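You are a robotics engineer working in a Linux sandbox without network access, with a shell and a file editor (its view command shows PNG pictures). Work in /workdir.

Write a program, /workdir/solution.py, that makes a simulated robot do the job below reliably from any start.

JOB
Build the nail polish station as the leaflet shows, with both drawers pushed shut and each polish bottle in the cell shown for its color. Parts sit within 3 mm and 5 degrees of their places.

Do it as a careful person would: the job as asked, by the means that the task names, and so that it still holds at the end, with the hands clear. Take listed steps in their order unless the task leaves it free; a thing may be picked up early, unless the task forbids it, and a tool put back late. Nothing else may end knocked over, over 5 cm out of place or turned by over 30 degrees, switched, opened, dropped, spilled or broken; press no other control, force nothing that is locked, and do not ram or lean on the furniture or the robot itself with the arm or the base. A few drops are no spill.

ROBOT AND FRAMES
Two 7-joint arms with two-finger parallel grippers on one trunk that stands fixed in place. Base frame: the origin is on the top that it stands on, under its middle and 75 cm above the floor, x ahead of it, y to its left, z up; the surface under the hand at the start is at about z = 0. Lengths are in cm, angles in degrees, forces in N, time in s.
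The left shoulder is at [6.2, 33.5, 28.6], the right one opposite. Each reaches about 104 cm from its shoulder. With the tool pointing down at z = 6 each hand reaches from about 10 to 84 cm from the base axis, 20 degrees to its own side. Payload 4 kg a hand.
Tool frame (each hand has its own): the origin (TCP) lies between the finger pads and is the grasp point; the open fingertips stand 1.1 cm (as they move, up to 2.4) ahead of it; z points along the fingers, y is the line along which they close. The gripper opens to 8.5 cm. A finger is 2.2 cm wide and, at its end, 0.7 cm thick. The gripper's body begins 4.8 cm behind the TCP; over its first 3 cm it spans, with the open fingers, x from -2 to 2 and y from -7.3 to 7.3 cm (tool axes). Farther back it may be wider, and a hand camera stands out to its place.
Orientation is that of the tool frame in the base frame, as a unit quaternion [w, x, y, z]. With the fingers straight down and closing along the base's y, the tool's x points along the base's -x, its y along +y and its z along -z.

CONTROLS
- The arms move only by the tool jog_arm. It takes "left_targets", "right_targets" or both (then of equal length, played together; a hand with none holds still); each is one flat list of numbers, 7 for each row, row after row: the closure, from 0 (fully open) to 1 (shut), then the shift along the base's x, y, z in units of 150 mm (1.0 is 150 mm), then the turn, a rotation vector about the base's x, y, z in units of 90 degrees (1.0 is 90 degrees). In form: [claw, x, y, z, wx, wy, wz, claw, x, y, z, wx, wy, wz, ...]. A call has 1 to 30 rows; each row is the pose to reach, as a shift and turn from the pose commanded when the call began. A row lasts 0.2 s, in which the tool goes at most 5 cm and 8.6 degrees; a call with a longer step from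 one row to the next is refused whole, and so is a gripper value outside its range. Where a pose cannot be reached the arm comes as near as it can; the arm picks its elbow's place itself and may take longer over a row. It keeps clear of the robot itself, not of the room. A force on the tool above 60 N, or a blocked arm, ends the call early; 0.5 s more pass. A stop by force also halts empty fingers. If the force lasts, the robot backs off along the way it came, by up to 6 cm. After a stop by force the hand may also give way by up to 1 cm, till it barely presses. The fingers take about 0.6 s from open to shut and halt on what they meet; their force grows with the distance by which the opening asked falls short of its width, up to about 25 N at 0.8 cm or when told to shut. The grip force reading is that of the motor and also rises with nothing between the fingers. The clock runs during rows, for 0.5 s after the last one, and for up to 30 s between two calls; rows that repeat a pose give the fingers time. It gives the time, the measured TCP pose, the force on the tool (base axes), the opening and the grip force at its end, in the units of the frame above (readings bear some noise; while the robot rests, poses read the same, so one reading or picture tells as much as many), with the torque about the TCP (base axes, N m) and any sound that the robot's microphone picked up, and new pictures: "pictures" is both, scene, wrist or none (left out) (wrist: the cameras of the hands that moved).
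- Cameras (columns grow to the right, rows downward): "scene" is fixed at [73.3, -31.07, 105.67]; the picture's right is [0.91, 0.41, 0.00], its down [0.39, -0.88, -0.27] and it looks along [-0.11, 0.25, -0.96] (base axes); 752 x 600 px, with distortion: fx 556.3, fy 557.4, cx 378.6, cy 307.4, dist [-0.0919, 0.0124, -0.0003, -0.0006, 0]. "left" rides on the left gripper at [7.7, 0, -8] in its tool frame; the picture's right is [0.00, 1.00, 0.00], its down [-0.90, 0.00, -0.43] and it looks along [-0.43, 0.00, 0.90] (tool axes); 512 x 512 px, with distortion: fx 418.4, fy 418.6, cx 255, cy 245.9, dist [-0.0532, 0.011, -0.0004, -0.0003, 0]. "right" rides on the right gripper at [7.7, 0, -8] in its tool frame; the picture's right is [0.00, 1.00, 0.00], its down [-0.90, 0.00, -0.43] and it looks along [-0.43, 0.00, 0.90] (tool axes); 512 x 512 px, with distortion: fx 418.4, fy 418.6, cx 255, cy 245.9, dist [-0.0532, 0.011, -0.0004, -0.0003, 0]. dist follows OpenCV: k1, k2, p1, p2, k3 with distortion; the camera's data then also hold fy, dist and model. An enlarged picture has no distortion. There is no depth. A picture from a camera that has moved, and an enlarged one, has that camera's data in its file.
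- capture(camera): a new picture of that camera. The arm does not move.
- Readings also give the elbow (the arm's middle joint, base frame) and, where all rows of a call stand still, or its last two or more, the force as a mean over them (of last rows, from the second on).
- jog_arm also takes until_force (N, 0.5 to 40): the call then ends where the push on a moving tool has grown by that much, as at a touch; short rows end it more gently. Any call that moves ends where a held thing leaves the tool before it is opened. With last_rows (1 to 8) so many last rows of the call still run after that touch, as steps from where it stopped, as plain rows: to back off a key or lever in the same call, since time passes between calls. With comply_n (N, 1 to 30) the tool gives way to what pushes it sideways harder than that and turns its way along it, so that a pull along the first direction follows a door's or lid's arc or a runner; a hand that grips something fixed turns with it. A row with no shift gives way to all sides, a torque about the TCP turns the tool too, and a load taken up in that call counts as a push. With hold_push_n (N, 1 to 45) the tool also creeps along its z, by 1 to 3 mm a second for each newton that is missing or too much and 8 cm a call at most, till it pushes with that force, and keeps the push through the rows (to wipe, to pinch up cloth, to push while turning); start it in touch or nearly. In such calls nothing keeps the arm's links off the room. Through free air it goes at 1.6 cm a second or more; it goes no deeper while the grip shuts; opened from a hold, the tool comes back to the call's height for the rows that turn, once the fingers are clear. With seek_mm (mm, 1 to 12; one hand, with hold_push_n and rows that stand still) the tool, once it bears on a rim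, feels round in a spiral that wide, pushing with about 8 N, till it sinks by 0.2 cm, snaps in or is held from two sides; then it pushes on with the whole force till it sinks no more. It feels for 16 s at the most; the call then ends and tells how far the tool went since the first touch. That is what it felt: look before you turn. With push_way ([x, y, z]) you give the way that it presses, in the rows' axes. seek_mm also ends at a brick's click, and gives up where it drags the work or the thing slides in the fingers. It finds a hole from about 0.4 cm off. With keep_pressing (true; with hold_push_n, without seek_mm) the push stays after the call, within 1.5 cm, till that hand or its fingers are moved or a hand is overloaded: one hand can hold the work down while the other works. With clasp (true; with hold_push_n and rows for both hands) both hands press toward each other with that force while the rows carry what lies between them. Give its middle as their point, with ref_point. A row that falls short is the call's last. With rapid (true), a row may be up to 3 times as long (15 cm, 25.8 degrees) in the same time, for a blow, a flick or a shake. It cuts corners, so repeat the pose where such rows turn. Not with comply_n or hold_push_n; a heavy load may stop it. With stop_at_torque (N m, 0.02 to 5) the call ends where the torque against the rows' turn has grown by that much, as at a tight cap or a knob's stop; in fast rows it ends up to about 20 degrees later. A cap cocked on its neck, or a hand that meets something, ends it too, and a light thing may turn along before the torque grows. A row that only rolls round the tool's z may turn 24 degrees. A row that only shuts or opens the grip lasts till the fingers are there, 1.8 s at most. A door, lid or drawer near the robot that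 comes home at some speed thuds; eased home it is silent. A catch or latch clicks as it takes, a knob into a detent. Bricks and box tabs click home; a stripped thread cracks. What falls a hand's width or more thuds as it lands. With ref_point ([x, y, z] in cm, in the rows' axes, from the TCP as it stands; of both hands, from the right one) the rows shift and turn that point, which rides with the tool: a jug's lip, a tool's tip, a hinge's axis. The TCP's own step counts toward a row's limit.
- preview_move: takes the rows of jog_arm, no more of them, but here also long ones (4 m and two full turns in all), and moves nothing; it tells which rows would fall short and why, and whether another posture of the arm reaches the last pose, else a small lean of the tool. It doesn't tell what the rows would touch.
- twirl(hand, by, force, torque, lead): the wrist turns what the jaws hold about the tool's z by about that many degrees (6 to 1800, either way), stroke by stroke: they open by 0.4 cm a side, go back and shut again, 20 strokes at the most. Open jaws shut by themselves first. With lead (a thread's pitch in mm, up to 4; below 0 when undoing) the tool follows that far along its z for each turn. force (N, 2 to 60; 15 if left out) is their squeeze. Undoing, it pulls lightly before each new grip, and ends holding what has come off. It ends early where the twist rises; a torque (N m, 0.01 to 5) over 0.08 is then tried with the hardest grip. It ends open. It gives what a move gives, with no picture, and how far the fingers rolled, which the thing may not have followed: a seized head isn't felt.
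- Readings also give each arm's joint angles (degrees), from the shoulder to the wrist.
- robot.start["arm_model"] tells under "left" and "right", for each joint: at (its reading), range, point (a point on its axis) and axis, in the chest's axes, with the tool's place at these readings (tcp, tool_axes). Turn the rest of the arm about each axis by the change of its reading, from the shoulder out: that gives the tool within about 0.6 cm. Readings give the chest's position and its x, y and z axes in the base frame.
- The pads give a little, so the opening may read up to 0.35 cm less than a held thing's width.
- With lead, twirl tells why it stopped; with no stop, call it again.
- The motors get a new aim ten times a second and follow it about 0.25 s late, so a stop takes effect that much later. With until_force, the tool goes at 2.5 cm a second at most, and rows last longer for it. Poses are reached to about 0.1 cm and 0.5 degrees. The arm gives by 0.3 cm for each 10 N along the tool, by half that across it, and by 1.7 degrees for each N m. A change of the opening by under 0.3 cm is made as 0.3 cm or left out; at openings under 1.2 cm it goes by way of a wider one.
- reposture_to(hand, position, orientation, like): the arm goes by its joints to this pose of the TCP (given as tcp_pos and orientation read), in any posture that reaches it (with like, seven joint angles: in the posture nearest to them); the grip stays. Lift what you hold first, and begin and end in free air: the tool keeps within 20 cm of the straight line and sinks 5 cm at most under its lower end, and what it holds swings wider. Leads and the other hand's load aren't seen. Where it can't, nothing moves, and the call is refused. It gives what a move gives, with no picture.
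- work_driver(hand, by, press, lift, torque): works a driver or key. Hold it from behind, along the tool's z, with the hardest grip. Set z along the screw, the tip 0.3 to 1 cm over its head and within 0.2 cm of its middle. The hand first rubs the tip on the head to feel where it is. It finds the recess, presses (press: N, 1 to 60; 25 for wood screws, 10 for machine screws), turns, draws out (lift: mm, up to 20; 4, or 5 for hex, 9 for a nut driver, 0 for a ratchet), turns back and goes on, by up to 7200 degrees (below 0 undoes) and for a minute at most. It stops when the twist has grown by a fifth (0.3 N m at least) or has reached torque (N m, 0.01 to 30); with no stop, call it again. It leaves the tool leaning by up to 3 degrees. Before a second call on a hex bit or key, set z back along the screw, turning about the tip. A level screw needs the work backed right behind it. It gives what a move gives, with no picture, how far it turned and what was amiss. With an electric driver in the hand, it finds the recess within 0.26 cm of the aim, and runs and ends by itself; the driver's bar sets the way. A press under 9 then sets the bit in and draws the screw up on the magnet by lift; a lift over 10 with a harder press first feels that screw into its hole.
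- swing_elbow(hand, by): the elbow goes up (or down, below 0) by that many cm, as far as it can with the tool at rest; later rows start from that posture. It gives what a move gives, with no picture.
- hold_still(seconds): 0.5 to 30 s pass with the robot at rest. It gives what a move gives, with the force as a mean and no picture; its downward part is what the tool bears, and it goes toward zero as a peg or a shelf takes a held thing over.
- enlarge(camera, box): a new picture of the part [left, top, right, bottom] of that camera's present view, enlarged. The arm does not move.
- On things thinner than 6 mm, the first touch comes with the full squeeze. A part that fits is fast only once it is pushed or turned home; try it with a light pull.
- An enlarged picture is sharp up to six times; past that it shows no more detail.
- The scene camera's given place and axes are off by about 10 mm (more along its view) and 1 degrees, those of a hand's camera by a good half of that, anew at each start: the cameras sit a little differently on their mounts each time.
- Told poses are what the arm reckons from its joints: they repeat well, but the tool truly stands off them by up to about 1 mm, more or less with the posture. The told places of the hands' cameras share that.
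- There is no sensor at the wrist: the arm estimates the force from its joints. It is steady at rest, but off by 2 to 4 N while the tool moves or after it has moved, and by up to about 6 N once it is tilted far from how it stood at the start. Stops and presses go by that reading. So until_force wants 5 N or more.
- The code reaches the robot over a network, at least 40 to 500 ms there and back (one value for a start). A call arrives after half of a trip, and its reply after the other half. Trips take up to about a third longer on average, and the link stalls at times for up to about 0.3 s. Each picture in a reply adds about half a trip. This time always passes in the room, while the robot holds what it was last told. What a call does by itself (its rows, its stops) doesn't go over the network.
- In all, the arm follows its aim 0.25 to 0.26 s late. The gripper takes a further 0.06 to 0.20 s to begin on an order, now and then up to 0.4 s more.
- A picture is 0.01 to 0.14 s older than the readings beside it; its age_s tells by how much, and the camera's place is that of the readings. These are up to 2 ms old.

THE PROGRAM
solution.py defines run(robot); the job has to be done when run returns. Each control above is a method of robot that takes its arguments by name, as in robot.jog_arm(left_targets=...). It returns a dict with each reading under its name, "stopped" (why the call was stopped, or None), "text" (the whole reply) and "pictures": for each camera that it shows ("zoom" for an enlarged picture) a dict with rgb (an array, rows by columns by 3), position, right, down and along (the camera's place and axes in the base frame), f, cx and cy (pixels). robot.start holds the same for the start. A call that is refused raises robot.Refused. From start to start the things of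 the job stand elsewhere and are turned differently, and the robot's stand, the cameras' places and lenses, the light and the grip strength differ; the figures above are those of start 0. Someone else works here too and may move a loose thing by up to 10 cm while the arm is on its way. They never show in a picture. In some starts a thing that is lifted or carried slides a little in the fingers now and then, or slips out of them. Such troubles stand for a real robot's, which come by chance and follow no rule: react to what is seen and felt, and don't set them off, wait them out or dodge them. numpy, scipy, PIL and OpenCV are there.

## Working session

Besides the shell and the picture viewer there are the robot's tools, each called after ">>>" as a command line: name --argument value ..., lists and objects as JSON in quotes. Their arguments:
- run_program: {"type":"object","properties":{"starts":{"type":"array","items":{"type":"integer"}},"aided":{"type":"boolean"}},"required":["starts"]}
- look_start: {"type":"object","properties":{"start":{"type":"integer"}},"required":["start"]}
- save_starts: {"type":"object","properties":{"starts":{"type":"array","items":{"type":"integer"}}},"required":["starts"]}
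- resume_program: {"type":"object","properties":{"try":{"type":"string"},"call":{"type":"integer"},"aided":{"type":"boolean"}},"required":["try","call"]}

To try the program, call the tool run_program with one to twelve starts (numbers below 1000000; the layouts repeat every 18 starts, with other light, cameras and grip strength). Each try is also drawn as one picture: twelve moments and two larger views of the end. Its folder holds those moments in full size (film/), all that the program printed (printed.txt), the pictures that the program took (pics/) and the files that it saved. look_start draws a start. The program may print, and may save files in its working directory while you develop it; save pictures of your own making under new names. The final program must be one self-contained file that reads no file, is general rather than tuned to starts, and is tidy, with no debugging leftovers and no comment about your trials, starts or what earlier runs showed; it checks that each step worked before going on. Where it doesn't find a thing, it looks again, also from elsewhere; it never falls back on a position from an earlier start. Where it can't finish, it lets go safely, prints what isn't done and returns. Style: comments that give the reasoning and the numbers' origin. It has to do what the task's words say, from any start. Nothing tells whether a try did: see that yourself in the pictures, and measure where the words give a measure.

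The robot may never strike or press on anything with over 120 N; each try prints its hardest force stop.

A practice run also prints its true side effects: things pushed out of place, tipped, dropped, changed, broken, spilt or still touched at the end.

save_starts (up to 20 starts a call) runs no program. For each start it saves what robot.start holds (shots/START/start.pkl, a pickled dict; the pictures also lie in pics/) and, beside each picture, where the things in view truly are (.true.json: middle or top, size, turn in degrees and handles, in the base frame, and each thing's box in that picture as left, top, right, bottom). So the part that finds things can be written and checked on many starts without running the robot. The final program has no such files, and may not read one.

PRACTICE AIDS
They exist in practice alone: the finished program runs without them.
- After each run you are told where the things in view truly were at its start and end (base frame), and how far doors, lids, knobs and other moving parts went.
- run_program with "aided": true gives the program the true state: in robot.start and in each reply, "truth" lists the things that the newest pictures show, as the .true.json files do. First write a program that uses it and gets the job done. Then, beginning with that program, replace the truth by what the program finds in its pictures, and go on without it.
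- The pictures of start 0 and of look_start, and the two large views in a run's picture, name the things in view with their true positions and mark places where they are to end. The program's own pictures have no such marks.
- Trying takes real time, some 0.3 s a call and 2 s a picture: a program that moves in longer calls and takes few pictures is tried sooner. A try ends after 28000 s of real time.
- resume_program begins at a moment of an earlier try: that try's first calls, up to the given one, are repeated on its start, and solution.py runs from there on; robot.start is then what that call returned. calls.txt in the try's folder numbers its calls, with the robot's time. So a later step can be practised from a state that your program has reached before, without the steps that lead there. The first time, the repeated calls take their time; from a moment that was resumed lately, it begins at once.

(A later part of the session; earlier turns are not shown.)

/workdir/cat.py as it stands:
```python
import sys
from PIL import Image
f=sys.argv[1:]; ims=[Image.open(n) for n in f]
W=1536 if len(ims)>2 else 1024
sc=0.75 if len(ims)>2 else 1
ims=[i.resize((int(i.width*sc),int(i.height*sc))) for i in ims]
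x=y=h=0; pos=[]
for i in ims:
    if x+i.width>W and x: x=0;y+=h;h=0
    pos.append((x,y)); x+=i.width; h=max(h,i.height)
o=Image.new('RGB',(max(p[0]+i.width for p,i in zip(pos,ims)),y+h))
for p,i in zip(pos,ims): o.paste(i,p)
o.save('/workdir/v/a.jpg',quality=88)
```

```bash
cd /workdir && echo 20; grep -B28 -m1 "never where" runs/032_start20/trace.txt | cut -c1-110; echo 31; grep -B22 -m1 "never where" runs/032_start31/trace.txt | cut -c1-110; echo 30; grep -B12 -m1 "never where" runs/032_start30/trace.txt | cut -c1-110; echo 32; grep -B12 -m1 "refused jog" runs/032_start32/trace.txt | cut -c1-150
```

```text
20
370 c436 t863 plan blue bottle right [-0.62 0 7.22 0 165 0] 1.09
371 c440 t865 bottle blue bottle 0.0 0.88 0.72
372 c440 t865 bottle blue bottle 90.0 0.84 0.52
373 c440 t865 refit blue bottle True
374 c440 t865 approach blue bottle 1.36 1.03
375 c441 t867 plan blue bottle right [-0.62 0 7.22 0 165 0] 1.09
376 c445 t870 bottle blue bottle 0.0 0.86 0.77
377 c445 t870 bottle blue bottle 90.0 0.84 0.49
378 c445 t870 refit blue bottle True
379 c445 t870 approach blue bottle 0.01 1.05
380 c447 t872 bottle blue bottle 0.0 0.82 0.91
381 c447 t872 bottle blue bottle 90.0 0.78 0.32
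382 c447 t872 refit blue bottle True
383 c447 t872 approach blue bottle 1.4 1.01
384 c448 t874 plan blue bottle right [-0.62 0 7.22 0 165 0] 1.09
385 c452 t877 bottle blue bottle 0.0 0.88 0.72
386 c452 t877 bottle blue bottle 90.0 0.85 0.52
387 c452 t877 refit blue bottle True
388 c452 t877 approach blue bottle 1.48 0.73
389 c453 t879 plan blue bottle right [-0.62 0 7.22 0 165 0] 1.09
390 c457 t881 bottle blue bottle 0.0 0.86 0.73
391 c457 t881 bottle blue bottle 90.0 0.84 0.44
392 c457 t881 refit blue bottle True
393 c457 t881 approach blue bottle 0.1 0.2
394 c459 t884 bottle blue bottle 0.0 0.82 0.91
395 c459 t884 bottle blue bottle 90.0 0.77 0.3
396 c459 t884 refit blue bottle True
397 c459 t884 approach blue bottle 1.47 0.82
398 c461 t886 trouble  the blue bottle is never where it was last seen
31
568 c708 t1285 bottle green bottle 90.0 0.73 0.5
569 c708 t1285 refit green bottle True
570 c708 t1285 approach green bottle 4.58 177.96
571 c709 t1286 plan green bottle right [-1.06 0 6.97 0 140 0] 3.2
572 c716 t1296 bottle green bottle 0.0 0.84 0.49
573 c716 t1296 bottle green bottle 90.0 0.84 0.81
574 c716 t1296 refit green bottle True
575 c716 t1296 approach green bottle 4.47 178.09
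576 c717 t1297 plan green bottle right [1.43 0 6.53 -0 -120 -0] 4.09
577 c724 t1307 bottle green bottle 0.0 0.57 0.27
578 c724 t1307 bottle green bottle 90.0 0.81 0.8
579 c724 t1307 refit green bottle True
580 c724 t1307 approach green bottle 0.26 0.58
581 c726 t1309 bottle green bottle 0.0 0.42 0.29
582 c726 t1309 bottle green bottle 90.0 0.65 0.35
583 c726 t1309 refit green bottle True
584 c726 t1309 approach green bottle 5.01 175.75
585 c727 t1310 plan green bottle right [-0.83 0 7.13 0 150 0] 2.85
586 c734 t1321 bottle green bottle 0.0 0.79 0.52
587 c734 t1321 bottle green bottle 90.0 0.82 0.76
588 c734 t1321 refit green bottle True
589 c734 t1321 approach green bottle 5.1 175.72
590 c736 t1322 trouble  the green bottle is never where it was last seen
30
395 c464 t864 bottle blue bottle 90.0 0.88 0.53
396 c464 t864 refit blue bottle True
397 c464 t864 approach blue bottle 1.43 0.66
398 c465 t865 plan blue bottle right [-0.62 0 7.22 0 165 0] 1.09
399 c469 t868 bottle blue bottle 0.0 0.88 0.65
400 c469 t868 bottle blue bottle 90.0 0.88 0.38
401 c469 t868 refit blue bottle True
402 c469 t868 approach blue bottle 0.04 0.12
403 c471 t870 bottle blue bottle 0.0 0.78 0.64
404 c471 t870 bottle blue bottle 90.0 0.78 0.26
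405 c471 t870 refit blue bottle True
406 c471 t870 approach blue bottle 1.42 0.49
407 c473 t872 trouble  the blue bottle is never where it was last seen
32
48 c44 t102 CK  finding the parts
49 c44 t102 plan short panel right [0 -0 5.41 -180 0 0] 0.31
50 c48 t132 settle rack 0.99 722
51 c48 t132 approach short panel 0.12 0.75
52 c51 t139 grip short panel 0.61 0.6
53 c56 t151 measure short panel [0.08 -0.06 -0.83 0.29 -3.79 -0.03] [-0.02 -0.08 0.16 0.04 0 -0.06]
54 c56 t151 confirm short panel [0.97 0.75] [91 108]
55 c56 t151 confirm base [1 0.78] [493 476]
56 c57 t155 CK  over short panel
57 c60 t157 measure short panel [-0.12 -0.04 -0.54 -0.42 -0.11 -0.07] [-0 0.03 -0.03 -0.01 -0.01 -0.07]
58 c60 t157 confirm short panel [0.94 0.82] [89 79]
59 c60 t157 confirm base [1 0.87] [280 420]
60 c61 t157 trouble  the robot refused jog_arm: row 1 steps farther than a row can; nothing moved
```

```bash
cd /workdir && python cat.py runs/032_start31/tr/{574,579,583,588}_refit.jpg runs/032_start20/tr/{378,382}_refit.jpg; echo; grep -n "does not go in" runs/032_start32/trace.txt | cut -c1-60; grep -B40 -m1 "does not go in" runs/032_start32/trace.txt | grep -E "home|feed|lower" | cut -c1-150; grep -c . runs/032_start32/calls.txt; grep -H "gone" runs/032*/trace.txt | cut -c1-90
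```

```text
498:498 c545 t1154 trouble  the short divider does not go in
802:802 c878 t1844 trouble  the short divider does not go in
458 c509 t1087 home short divider 0.17 2.59 [-0.08 0.14 2.58 0.04 -0.18 -0.03]
459 c510 t1091 lower short divider 0 2.6 [-0.6 -2.1 -2] stopped in row 4 (right hand): the force on the tool changed
463 c512 t1091 home short divider 0.06 2.6 [0.01 -0.05 2.58 0.02 -0.25 0.1]
464 c513 t1095 lower short divider 0.1 2.58 [-1.3 -1.4 -1.7] stopped in row 7 (right hand): the force on the tool changed
468 c515 t1095 home short divider 0.1 2.65 [0.09 -0.03 2.63 -0.85 -0.23 0.06]
469 c516 t1100 lower short divider 0.2 2.59 [-0.5 -1.3 -2.3] stopped in row 10 (right hand): the force on the tool change
473 c518 t1100 home short divider 0.27 2.61 [0.1 -0.25 2.51 -0.06 -1.25 -0.02]
477 c531 t1132 feed short divider 1 [-0.08 -0.11 0.09 -0.39 5.45 -0.11] [-0.2 -2.2 0.4] None
478 c532 t1138 feed short divider 1 [0.14 0.04 -0.31 0.04 0.08 -0.09] [-1.2 0.3 1.2] None
482 c534 t1138 home short divider 0.14 2.62 [0.09 -0.08 2.61 0.3 0.11 -0.12]
483 c535 t1142 lower short divider 0 2.58 [-0.4 -0.6 0.4] stopped in row 4 (right hand): the force on the tool changed
487 c537 t1142 home short divider 0.11 2.64 [0.1 0.02 2.63 -0.39 -0.01 -0.19]
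488 c538 t1146 lower short divider 0.1 2.63 [-0.6 -0.9 -2.3] stopped in row 8 (right hand): the force on the tool changed
492 c540 t1146 home short divider 0.14 2.59 [-0.03 -0.11 2.57 0.03 -0.22 -0.19]
493 c541 t1151 lower short divider 0.2 2.58 [-0.4 -1.1 -1.8] stopped in row 9 (right hand): the force on the tool changed
497 c543 t1151 home short divider 0.2 2.56 [0.09 -0.16 2.54 -0.47 -0.26 -0.19]
1322
```

View /workdir/v/a.jpg

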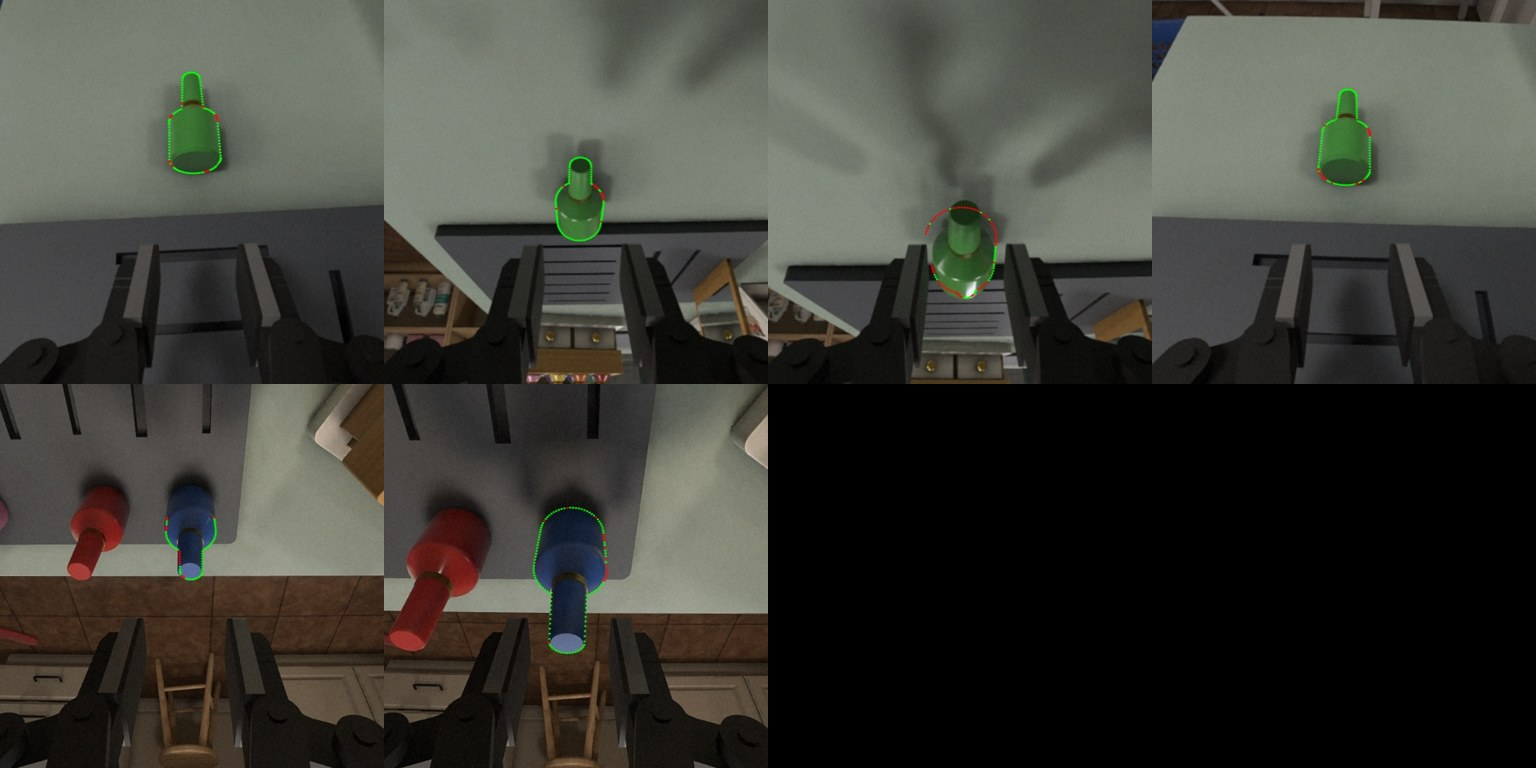

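```bash
cd /workdir && sed -n '318,372p' runs/032_start32/trace.txt | grep -vE "confirm" | cut -c1-150; echo ...; awk '$1>803 && $1<900' runs/032_start32/trace.txt | grep -E "plan|home|verify|trouble|CK" | cut -c1-130 | tail -22
```

```text
318 c387 t823 verify short divider 0.02 0.01 [0 -0 0.01 -0.25 -0.06 -0.15]
321 c387 t823 CK  the middle divider
322 c387 t823 plan short divider right [2.1 -0 3.72 -180 0 0] 0.66
323 c391 t831 settle rack 1.0 140
324 c391 t831 approach short divider 0.02 0.05
325 c394 t837 grip short divider 0.4 0.4
326 c400 t853 measure short divider [-0.18 0.02 0.44 0.11 0.17 0.12] [0.09 -0.07 0.01 0.07 0.01 0.07]
329 c401 t856 CK  over short divider
330 c404 t858 measure short divider [-0.26 0.03 0.44 0.01 -0.02 0.28] [0.01 -0 0.02 -0.02 -0.02 0.02]
333 c405 t866 feed short divider 1 [-0.11 -0.03 0.05 -0.1 5.05 0.11] [-0.3 0.7 -0.5] None
334 c406 t873 feed short divider 1 [0.09 0.06 -0.33 -0.17 0.16 0.02] [-1.4 -0.6 0.3] None
335 c408 t873 measure short divider [-0.31 -0.02 0.54 0.01 0.31 0.09] [0.03 -0.03 0.02 0.03 0.01 0.02]
338 c408 t873 home short divider 0.07 2.63 [0.06 -0.02 2.61 -0.15 -0.21 0.15]
339 c409 t877 lower short divider 0 2.62 [-1.3 -0.2 -0.4] stopped in row 5 (right hand): the force on the tool changed
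340 c411 t877 measure short divider [-0.28 -0.01 0.48 0.02 0.23 0.07] [-0 0.01 -0.02 -0 -0.05 -0.01]
343 c411 t877 home short divider 0.07 2.64 [0.05 0.04 2.63 -0.09 -0.19 0.11]
344 c412 t881 lower short divider 0.1 2.62 [-1.6 -1 -1.3] stopped in row 8 (right hand): the force on the tool changed
345 c414 t881 measure short divider [-0.28 -0.01 0.48 -0.02 0.32 0.03] [0.02 0.02 0.01 -0.02 -0.01 -0.01]
348 c414 t881 home short divider 0.15 2.63 [0.06 -0.13 2.62 -0.32 -0.19 0.12]
349 c415 t886 lower short divider 0.2 2.62 [-0.4 -1 -1.4] stopped in row 9 (right hand): the force on the tool changed
350 c417 t886 measure short divider [-0.28 -0.01 0.47 0.02 0.5 0.01] [-0 0 -0.01 0.01 -0.01 -0.04]
353 c417 t886 home short divider 0.28 2.64 [0.15 -0.22 2.59 -0.41 -0.7 0.21]
354 c421 t890 measure short divider [-0.31 0.03 0.51 0.12 0.38 0.1] [0 -0.01 -0 0.02 -0.02 0.01]
357 c422 t899 feed short divider -1 [0.11 0 0.01 0.03 -5.41 0.04] [-1 -0.1 -2.6] None
358 c423 t905 feed short divider -1 [-0.03 0 -0.43 0.24 -0.13 -0.14] [-0.9 0 -3.4] None
359 c425 t905 measure short divider [-0.27 -0.01 0.42 -0.04 0.34 0.09] [0.01 0.02 -0 0 -0.04 0]
362 c425 t905 home short divider 0.11 2.67 [0 0.1 2.65 0.1 -0.17 -0.09]
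363 c426 t909 lower short divider 0 2.66 [-1.1 -1 -1.9] stopped in row 4 (right hand): the force on the tool changed
364 c428 t909 measure short divider [-0.24 -0.02 0.4 -0.03 0.35 0.1] [-0 0.05 -0.03 0.02 -0.03 -0]
367 c428 t909 home short divider 0.11 2.66 [0.09 -0.04 2.66 0.13 -0.04 -0.17]
368 c429 t913 lower short divider 0.1 2.65 [-1.4 -0.8 -1.7] stopped in row 8 (right hand): the force on the tool changed
369 c431 t913 measure short divider [-0.3 -0.01 0.49 -0.03 0.3 0.06] [0.04 -0.04 0.04 0.01 0.04 -0.01]
372 c431 t913 home short divider 0.13 2.62 [0 -0.09 2.61 -0.44 -0.21 0.44]
...
842 c1009 t2204 plan short divider right [2.1 0 3.72 0 180 0] 0.64
851 c1026 t2245 CK  over short divider
860 c1033 t2261 home short divider 0.04 2.48 [0.02 -0.03 2.48 -0.11 0.01 0.05]
865 c1036 t2266 home short divider 0.11 -0.12 [-0.1 0.02 -0.09 0.72 0.26 0.11]
866 c1040 t2271 verify short divider 0.03 -0.01 [0 -0.03 -0 -0.91 0.04 0.01]
869 c1040 t2271 CK  the right divider
870 c1040 t2271 plan teal bottle left [-0 0 7.3 0 180 0] 0.21
883 c1060 t2318 CK  over teal bottle
891 c1067 t2327 home teal bottle 0.06 0.02 [0.01 -0.06 0.02 -0.26 0.04 -0.19]
892 c1071 t2333 verify teal bottle 0.05 -0.02 [-0.04 -0.04 -0.02 0.03 0.49 -0.03]
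895 c1071 t2333 CK  the teal bottle
896 c1071 t2333 plan blue bottle right [-0 0 7.3 0 180 0] 0.2
```

```bash
cd /workdir && grep -hE "lower (short|long) divider" runs/03[12]*/trace.txt runs/029*/trace.txt | awk '{print $5,$7,int($8*5+0.5)/5}' | sort | uniq -c; echo; for r in runs/032*; do grep -E "verify tray" $r/trace.txt | cut -d' ' -f6-; done; sed -n '/^40[5-9] /p;/^41[0-2] /p' runs/032_start32/calls.txt | cut -c1-250; cp runs/032_start32/tr/340_measure.jpg v/a.jpg
```

```text
     14 long 0 0
      1 short 0 -0.2
     43 short 0 0
      2 short 0 0.2
     18 short 0 2.6
      1 short 0 2.8
     19 short 0.1 2.6
      1 short 0.2 2.4
     18 short 0.2 2.6

0.04 0.06 [0.01 -0.03 0.02 -0.05 0.18 -0.01]
0.1 -0.02 [-0.05 0.07 -0.01 0.09 0.06 0.07]
0.1 -0.12 [-0 0.03 -0.08 -0.05 -0.17 -0.32]
0.21 -0.05 [-0.16 0.09 -0 -0.18 0.19 0.18]
0.07 -0.03 [-0.04 0.03 -0.01 0.05 -0.08 0.09]
0.04 0.06 [-0.01 -0.03 0.04 -0.05 -0.09 0.01]
0.08 -0.06 [0 -0.01 -0 0.17 -0.24 0.31]
0.16 -0.05 [0.02 0.14 -0.02 -0.1 -0.11 -0.05]
0.06 0.04 [0.04 0 0.01 -0.18 0.05 -0.05]
0.05 -0.03 [-0.01 0.04 -0 0.07 -0.11 0.04]
0.35 -0.33 [-0.22 0.25 -0.09 2.28 -0.03 0.1]
0.05 -0.02 [-0.03 0.03 -0 0.08 0.02 -0.05]
405 866.9 s jog_arm
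406 873.1 s jog_arm
407 873.4 s capture
408 873.8 s enlarge
409 877.0 s jog_arm
410 877.4 s capture
411 877.8 s enlarge
412 881.5 s jog_arm
```

View /workdir/v/a.jpg

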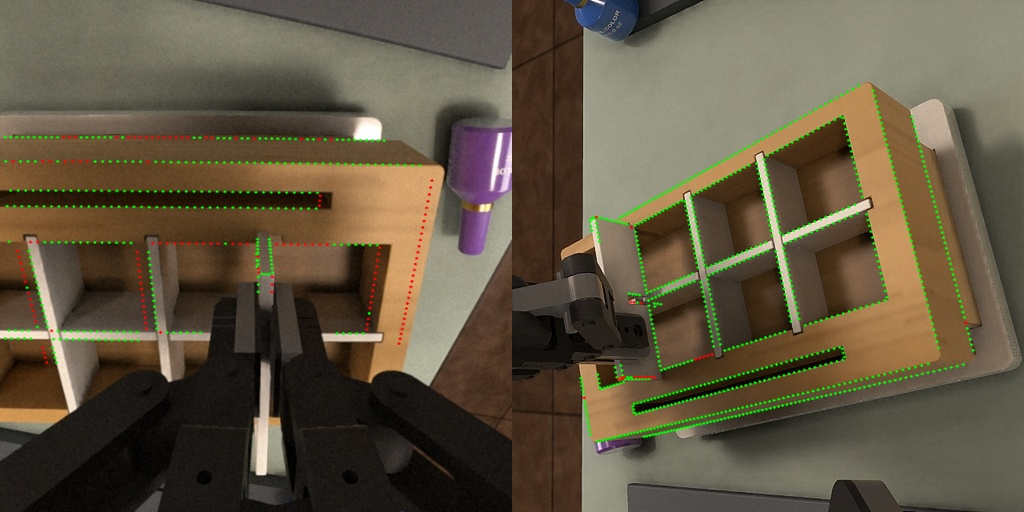

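```bash
cd /workdir && wc -l src/*.py && cat src/a_geom.py src/b_shapes.py
```

```text
   126 src/a_geom.py
   223 src/b_shapes.py
   314 src/c_vision.py
   266 src/d_arm.py
   168 src/e_room.py
    99 src/f_look.py
   181 src/g_find.py
   311 src/h_survey.py
   267 src/i_plan.py
   367 src/j_handle.py
   150 src/k_mend.py
   277 src/l_build.py
  2749 total
import collections
import functools
import itertools

import cv2
import numpy as np
from scipy.optimize import least_squares
from scipy.spatial.distance import cdist
from scipy.spatial.transform import Rotation

# --------------------------------------------------------------------------
# Poses. All are 4 x 4 matrices; lengths are in cm and angles in degrees.
# --------------------------------------------------------------------------

UP = np.array([0.0, 0.0, 1.0])


def shift(x=0.0, y=0.0, z=0.0):
    pose = np.eye(4)
    pose[:3, 3] = x, y, z
    return pose


def turn(axis, degrees):
    """A turn about the axis 'x', 'y' or 'z'."""
    i = 'xyz'.index(axis)
    j, k = (i + 1) % 3, (i + 2) % 3
    pose = np.eye(4)
    pose[j, j] = pose[k, k] = np.cos(np.radians(degrees))
    pose[k, j] = np.sin(np.radians(degrees))
    pose[j, k] = -pose[k, j]
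    return pose


def make_pose(position, axes):
    pose = shift(*position)
    pose[:3, :3] = Rotation.from_matrix(axes).as_matrix()   # squares up rounded axes
    return pose


def inverse(pose):
    back = np.eye(4)
    back[:3, :3] = pose[:3, :3].T
    back[:3, 3] = -pose[:3, :3].T @ pose[:3, 3]
    return back


def apply(pose, points):
    return np.asarray(points, float) @ pose[:3, :3].T + pose[:3, 3]


def from_vector(six):
    """The pose for a shift and a rotation vector in degrees."""
    pose = shift(*six[:3])
    pose[:3, :3] = Rotation.from_rotvec(six[3:], degrees=True).as_matrix()
    return pose


def to_vector(pose):
    return np.r_[pose[:3, 3], Rotation.from_matrix(pose[:3, :3]).as_rotvec(degrees=True)]


def step_between(start, end):
    """The shift and the turn from one pose to another, in the base's axes."""
    spin = Rotation.from_matrix(end[:3, :3] @ start[:3, :3].T).as_rotvec(degrees=True)
    return np.r_[end[:3, 3] - start[:3, 3], spin]


def stepped(pose, six):
    """The pose after a shift and a turn about its own origin, in the base's axes."""
    moved = from_vector(six)
    moved[:3, :3] = moved[:3, :3] @ pose[:3, :3]
    moved[:3, 3] += pose[:3, 3]
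    return moved


def raised(pose, by):
    return shift(0, 0, by) @ pose


def backed(tool, by):
    """The tool's pose drawn back along its fingers."""
    return tool @ shift(0, 0, -by)


def levelled(pose, height):
    return shift(*pose[:2, 3], height) @ turn('z', yaw_of(pose))


def between(start, end, spacing):
    """Poses along the straight way from one pose to another, both included."""
    six = step_between(start, end)
    count = int(max(np.linalg.norm(six[:3]), np.linalg.norm(six[3:]) / 4) / spacing) + 2
    return np.array([stepped(start, share * six) for share in np.linspace(0, 1, count)])


def apart(a, b):
    """Distance and angle between two poses."""
    six = step_between(a, b)
    return np.linalg.norm(six[:3]), np.linalg.norm(six[3:])


def yaw_of(pose):
    return np.degrees(np.arctan2(pose[1, 0], pose[0, 0]))


def lean_of(pose):
    """How far the pose's z axis is from upright."""
    return np.degrees(np.arccos(np.clip(pose[2, 2], -1.0, 1.0)))


def box_about(middle, half, count=2):
    """The corners of a cube, or a finer grid of points in it."""
    return np.add(middle, list(itertools.product(np.linspace(-half, half, count), repeat=3)))


NOWHERE = shift(0, 0, -1000)    # the pose of a thing that hasn't been found


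def TRACE(*a): pass  # DEV
def FUMBLE(*a): pass  # DEV
def unit(vectors):
    vectors = np.asarray(vectors, float)
    return vectors / np.maximum(np.linalg.norm(vectors, axis=-1, keepdims=True), 1e-9)


# --------------------------------------------------------------------------
# The kit's shapes, measured in close pictures. A part's x runs along its length,
# y to its back and z up, from the middle of its underside.
# --------------------------------------------------------------------------

class Shape:
    """Solid boxes (to hide things and to keep clear of) and the straight edges that show."""

    def __init__(self, boxes, spacing=0.25):
        self.boxes = np.array(boxes, float).reshape(-1, 3, 2).transpose(0, 2, 1)   # low, high corner
        self.screens = self.boxes
        self.spacing = spacing
        self.points, self.along, self.outward = (np.zeros((0, 3)) for _ in range(3))
        self.polarity = np.zeros(0)
        self.names = []  # DEV

    @property
    def size(self):
        return np.ptp(self.boxes.reshape(-1, 3), axis=0)

    @property
    def middle(self):
        return self.boxes[:, 0].min(axis=0) + self.size / 2

    def edge(self, start, end, outward, polarity=0, trim=0.08):
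        """polarity 1: the picture is darker on the edge's outward side; 0.5: mostly so; 0: either way."""
        start, end = np.array(start, float), np.array(end, float)
        length = np.linalg.norm(end - start)
        count = max(3, int(length / self.spacing))
        share = np.linspace(trim, length - trim, count)[:, None] / length
        self.points = np.r_[self.points, start + share * (end - start)]
        self.along = np.r_[self.along, np.tile(unit(end - start), (count, 1))]
        self.outward = np.r_[self.outward, np.tile(outward, (count, 1))]
        self.polarity = np.r_[self.polarity, np.full(count, polarity)]
        self.names += [(tuple(start.round(3).tolist()), tuple(end.round(3).tolist()))] * count  # DEV

    def rim(self, xs, ys, z, hole=False, polarity=0, trim=0.1):
        """A level rectangle: the outline of a face, or of a hole in one."""
        for side in (0, 1):
            sign = (2 * side - 1) * (-1 if hole else 1)
            self.edge((xs[0], ys[side], z), (xs[1], ys[side], z), (0, sign, 0), polarity, trim)
            self.edge((xs[side], ys[0], z), (xs[side], ys[1], z), (sign, 0, 0), polarity, trim)

    def uprights(self, xs, ys, zs):
        for (i, x), (j, y) in itertools.product(enumerate(xs), enumerate(ys)):
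            self.edge((x, y, zs[0]), (x, y, zs[1]), (2 * i - 1, 2 * j - 1, 0))

    def groove(self, mouth, inward):
        """The outline of a divider's groove, 0.5 wide and 0.3 deep, in the top of a wall."""
        mouth, inward = np.array(mouth), np.array(inward)
        across = 0.25 * np.cross(UP, inward)
        self.edge(mouth + 0.3 * inward - across, mouth + 0.3 * inward + across, -inward, 1)
        for side in (-across, across):
            self.edge(mouth + side, mouth + side + 0.3 * inward, -unit(side), 1)

    def outline(self, view, to_camera):
        """The points that the shape itself doesn't hide, their normals in the picture, polarity."""
        eye = inverse(to_camera)[:3, 3]
        keep = ~hidden(self.points, eye, np.eye(4), self.screens, -0.01)
        points = self.points[keep]

        def image_of(vectors):
            return (view.pixels(apply(to_camera, points + 0.01 * vectors[keep]))
                    - view.pixels(apply(to_camera, points)))

        tangent = unit(image_of(self.along))
        normals = np.stack([-tangent[:, 1], tangent[:, 0]], axis=1)
        normals *= np.where(np.sum(normals * image_of(self.outward), axis=1) < 0, -1, 1)[:, None]
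        return points, normals, self.polarity[keep]


def around(middle, width):
    return middle - width / 2, middle + width / 2


BASE_TOP = 1.8
SHORT_SLOTS = [(x, 0.15) for x in (-8.8, 0.0, 8.8)]
LONG_SLOT_Y = 5.56


def base_shape():
    shape = Shape([[around(0, 20), around(0, 13.7), (0, BASE_TOP)]])
    shape.rim(around(0, 20), around(0, 13.7), BASE_TOP, polarity=0.5, trim=0.8)   # round corners
    for x, y in SHORT_SLOTS:
        shape.rim(around(x, 0.7), around(y, 9.0), BASE_TOP, hole=True, polarity=1)
    shape.rim(around(0, 17.1), around(LONG_SLOT_Y, 0.7), BASE_TOP, hole=True, polarity=1)
    return shape


TRAY_TOP = 4.0
WELL_FLOOR = 1.0
WELL_X, WELL_Y = (-8.3, 8.3), (-5.0, 3.0)
GROOVES_X = (-4.25, 0.0, 4.25)
GROOVE_Y = -1.0
MIRROR_SLOT_Y = 4.6


def tray_shape():
    xs, ys, zs = around(0, 19.4), around(0, 11.7), (0, TRAY_TOP)
    shape = Shape([[xs, ys, (0, WELL_FLOOR)], [xs, (ys[0], WELL_Y[0]), zs], [xs, (WELL_Y[1], ys[1]), zs],
                   [(xs[0], WELL_X[0]), ys, zs], [(WELL_X[1], xs[1]), ys, zs]])
    shape.rim(xs, ys, TRAY_TOP, trim=0.5)
    shape.rim(xs, ys, 0.0, trim=0.5)
    shape.rim(WELL_X, WELL_Y, TRAY_TOP, hole=True, polarity=1)
    shape.rim(around(0, 12.1), around(MIRROR_SLOT_Y, 0.55), TRAY_TOP, hole=True, polarity=1)
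    for side in (0, 1):
        shape.groove((WELL_X[side], GROOVE_Y, TRAY_TOP), (2 * side - 1, 0, 0))
        for x in GROOVES_X:
            shape.groove((x, WELL_Y[side], TRAY_TOP), (0, 2 * side - 1, 0))
    return shape


def drawer_shape():
    xs, ys, zs, wall = around(0, 8.0), around(0, 10.0), (0, 3.8), 0.4
    inner_x, inner_y = around(0, 8.0 - 2 * wall), around(0, 10.0 - 2 * wall)
    shape = Shape([[xs, ys, (0, wall)], [xs, (ys[0], inner_y[0]), zs], [xs, (inner_y[1], ys[1]), zs],
                   [(xs[0], inner_x[0]), ys, zs], [(inner_x[1], xs[1]), ys, zs],
                   [around(0, 1.4), (-6.4, -5.0), around(1.9, 1.4)]])
    shape.rim(xs, ys, zs[1], polarity=1, trim=0.2)
    shape.rim(inner_x, inner_y, zs[1], hole=True, polarity=1)
    shape.rim(xs, ys, 0.12, trim=0.2)       # rounded off, so the shadow begins a little way up
    ring = np.array([(np.cos(angle), 0, np.sin(angle)) for angle in np.radians(np.arange(0, 361, 45))])
    for a, b in zip(ring, ring[1:]):
        shape.edge((0, -6.35, 1.9) + 0.76 * a, (0, -6.35, 1.9) + 0.76 * b, unit(a + b))
    shape.screens = shape.boxes[:-1]        # the knob's box would hide the knob's own rim
    return shape


def plate_shape(length, thickness, height, notches=(), notched_top=True):
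    """A flat part on edge. Notches are 0.45 wide and go half way through its height."""
    xs, ys = around(0, length), around(0, thickness)
    shape = Shape([[xs, ys, (0, height)]])
    notched, whole = (height, 0.0) if notched_top else (0.0, height)
    shape.rim(xs, ys, whole)
    shape.uprights(xs, ys, (0, height))
    ends = [xs[0], *itertools.chain(*(around(x, 0.45) for x in notches)), xs[1]]
    for piece in zip(ends[::2], ends[1::2]):
        shape.rim(piece, ys, notched)
    for x in notches:
        shape.uprights(around(x, 0.45), ys, sorted((height / 2, notched)))
    return shape


SHORT_PANEL = plate_shape(8.9, 0.6, 5.4)
LONG_PANEL = plate_shape(17.0, 0.6, 5.4)
LONG_DIVIDER = plate_shape(17.1, 0.4, 3.0, GROOVES_X)
SHORT_DIVIDER = plate_shape(8.5, 0.4, 3.0, (0.0,), notched_top=False)
MIRROR = plate_shape(12.0, 0.5, 11.0)
PLATES = (SHORT_PANEL, LONG_PANEL, LONG_DIVIDER, SHORT_DIVIDER, MIRROR)


def slab_shape(length, width, height):
    shape = Shape([[around(0, length), around(0, width), (0, height)]], spacing=0.5)
    shape.rim(around(0, length), around(0, width), height, polarity=-1, trim=0.8)
    return shape


RACK = slab_shape(25.0, 31.0, 1.2)
MAT = slab_shape(25.0, 33.0, 0.8)

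# The rack holds each flat part in a slot of its own: name, shape, pose in the rack.
RACKED = ([('short panel', SHORT_PANEL, shift(x, -2.8, 0.4) @ turn('z', 90)) for x in (6, -2, -10)]
          + [('long panel', LONG_PANEL, shift(0, 5.5, 0.4)), ('long divider', LONG_DIVIDER, shift(0, 9.5, 0.4))]
          + [('short divider', SHORT_DIVIDER, shift(x, -2.8, 0.4) @ turn('z', 90)) for x in (10, 2, -6)]
          + [('mirror', MIRROR, shift(0, 13.5, 0.4))])


def leaflet_shape():
    """A sheet of 42.3 x 29 that leans back at 56 degrees, with the room behind it for its stand."""
    foot, head = np.array([0, 0, 1.0]), np.array([0, 16.2, 25.0])
    shape = Shape([[around(0, 42.3), (head[1] * k / 12, 18), (0, 3 + 2 * k)] for k in range(12)], spacing=0.7)
    half = np.array([21.15, 0, 0])
    shape.edge(foot - half, foot + half, (0, -1, 0), 1)
    shape.edge(head - half, head + half, (0, 1, 0), 1)
    for side in (-half, half):
        shape.edge(foot + side, head + side, unit(side), 1)
    shape.screens = shape.boxes[:0]     # the boxes enclose the sheet, yet don't hide it
    return shape


LEAFLET = leaflet_shape()
BASKET = Shape([[around(0, 28), around(0, 35), (0, 12)]])     # with 3 cm to spare all round


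class BottleShape(Shape):
    """A body of revolution. Its outline is that of two convex pieces: the flask and the cap."""

    PROFILES = ([(1.55, 0.0), (1.7, 0.2), (1.7, 3.2), (0.8, 4.05)], [(0.78, 4.05), (0.65, 7.2)])

    def __init__(self):
        super().__init__([[around(0, 3.4), around(0, 2.0), (0, 3.5)], [around(0, 2.0), around(0, 3.4), (0, 3.5)],
                          [around(0, 2.8), around(0, 2.8), (0, 3.5)], [around(0, 1.5), around(0, 1.5), (0, 7.2)]])
        angles = np.radians(np.arange(0, 360, 10))
        self.pieces = [np.array([(r * np.cos(a), r * np.sin(a), z) for r, z in profile for a in angles])
                       for profile in self.PROFILES]

    def hulls(self, view, to_camera):
        """For each piece, the corners of its outline in the bottle's frame and in the picture."""
        found = []
        for piece in self.pieces:
            pixels = view.pixels(apply(to_camera, piece)).astype(np.float32)
            order = cv2.convexHull(pixels, returnPoints=False).ravel()
            found.append((piece[order], pixels[order]))
        return found

    def outline(self, view, to_camera):
        hulls = self.hulls(view, to_camera)
        points, normals = [], []
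        for (corners, pixels), (_, other) in zip(hulls, hulls[::-1]):
            for i in range(len(corners)):
                count = int(np.linalg.norm(corners[i] - corners[i - 1]) / self.spacing) + 1
                dx, dy = unit(pixels[i] - pixels[i - 1])
                for share in (np.arange(count) + 0.5) / count:
                    pixel = pixels[i - 1] + share * (pixels[i] - pixels[i - 1])
                    if cv2.pointPolygonTest(other, (float(pixel[0]), float(pixel[1])), False) < 0:
                        points.append(corners[i - 1] + share * (corners[i] - corners[i - 1]))
                        normals.append((dy, -dx))
        return np.reshape(points, (-1, 3)), np.reshape(normals, (-1, 2)), np.zeros(len(points))


BASE, TRAY, DRAWER, BOTTLE = base_shape(), tray_shape(), drawer_shape(), BottleShape()
```

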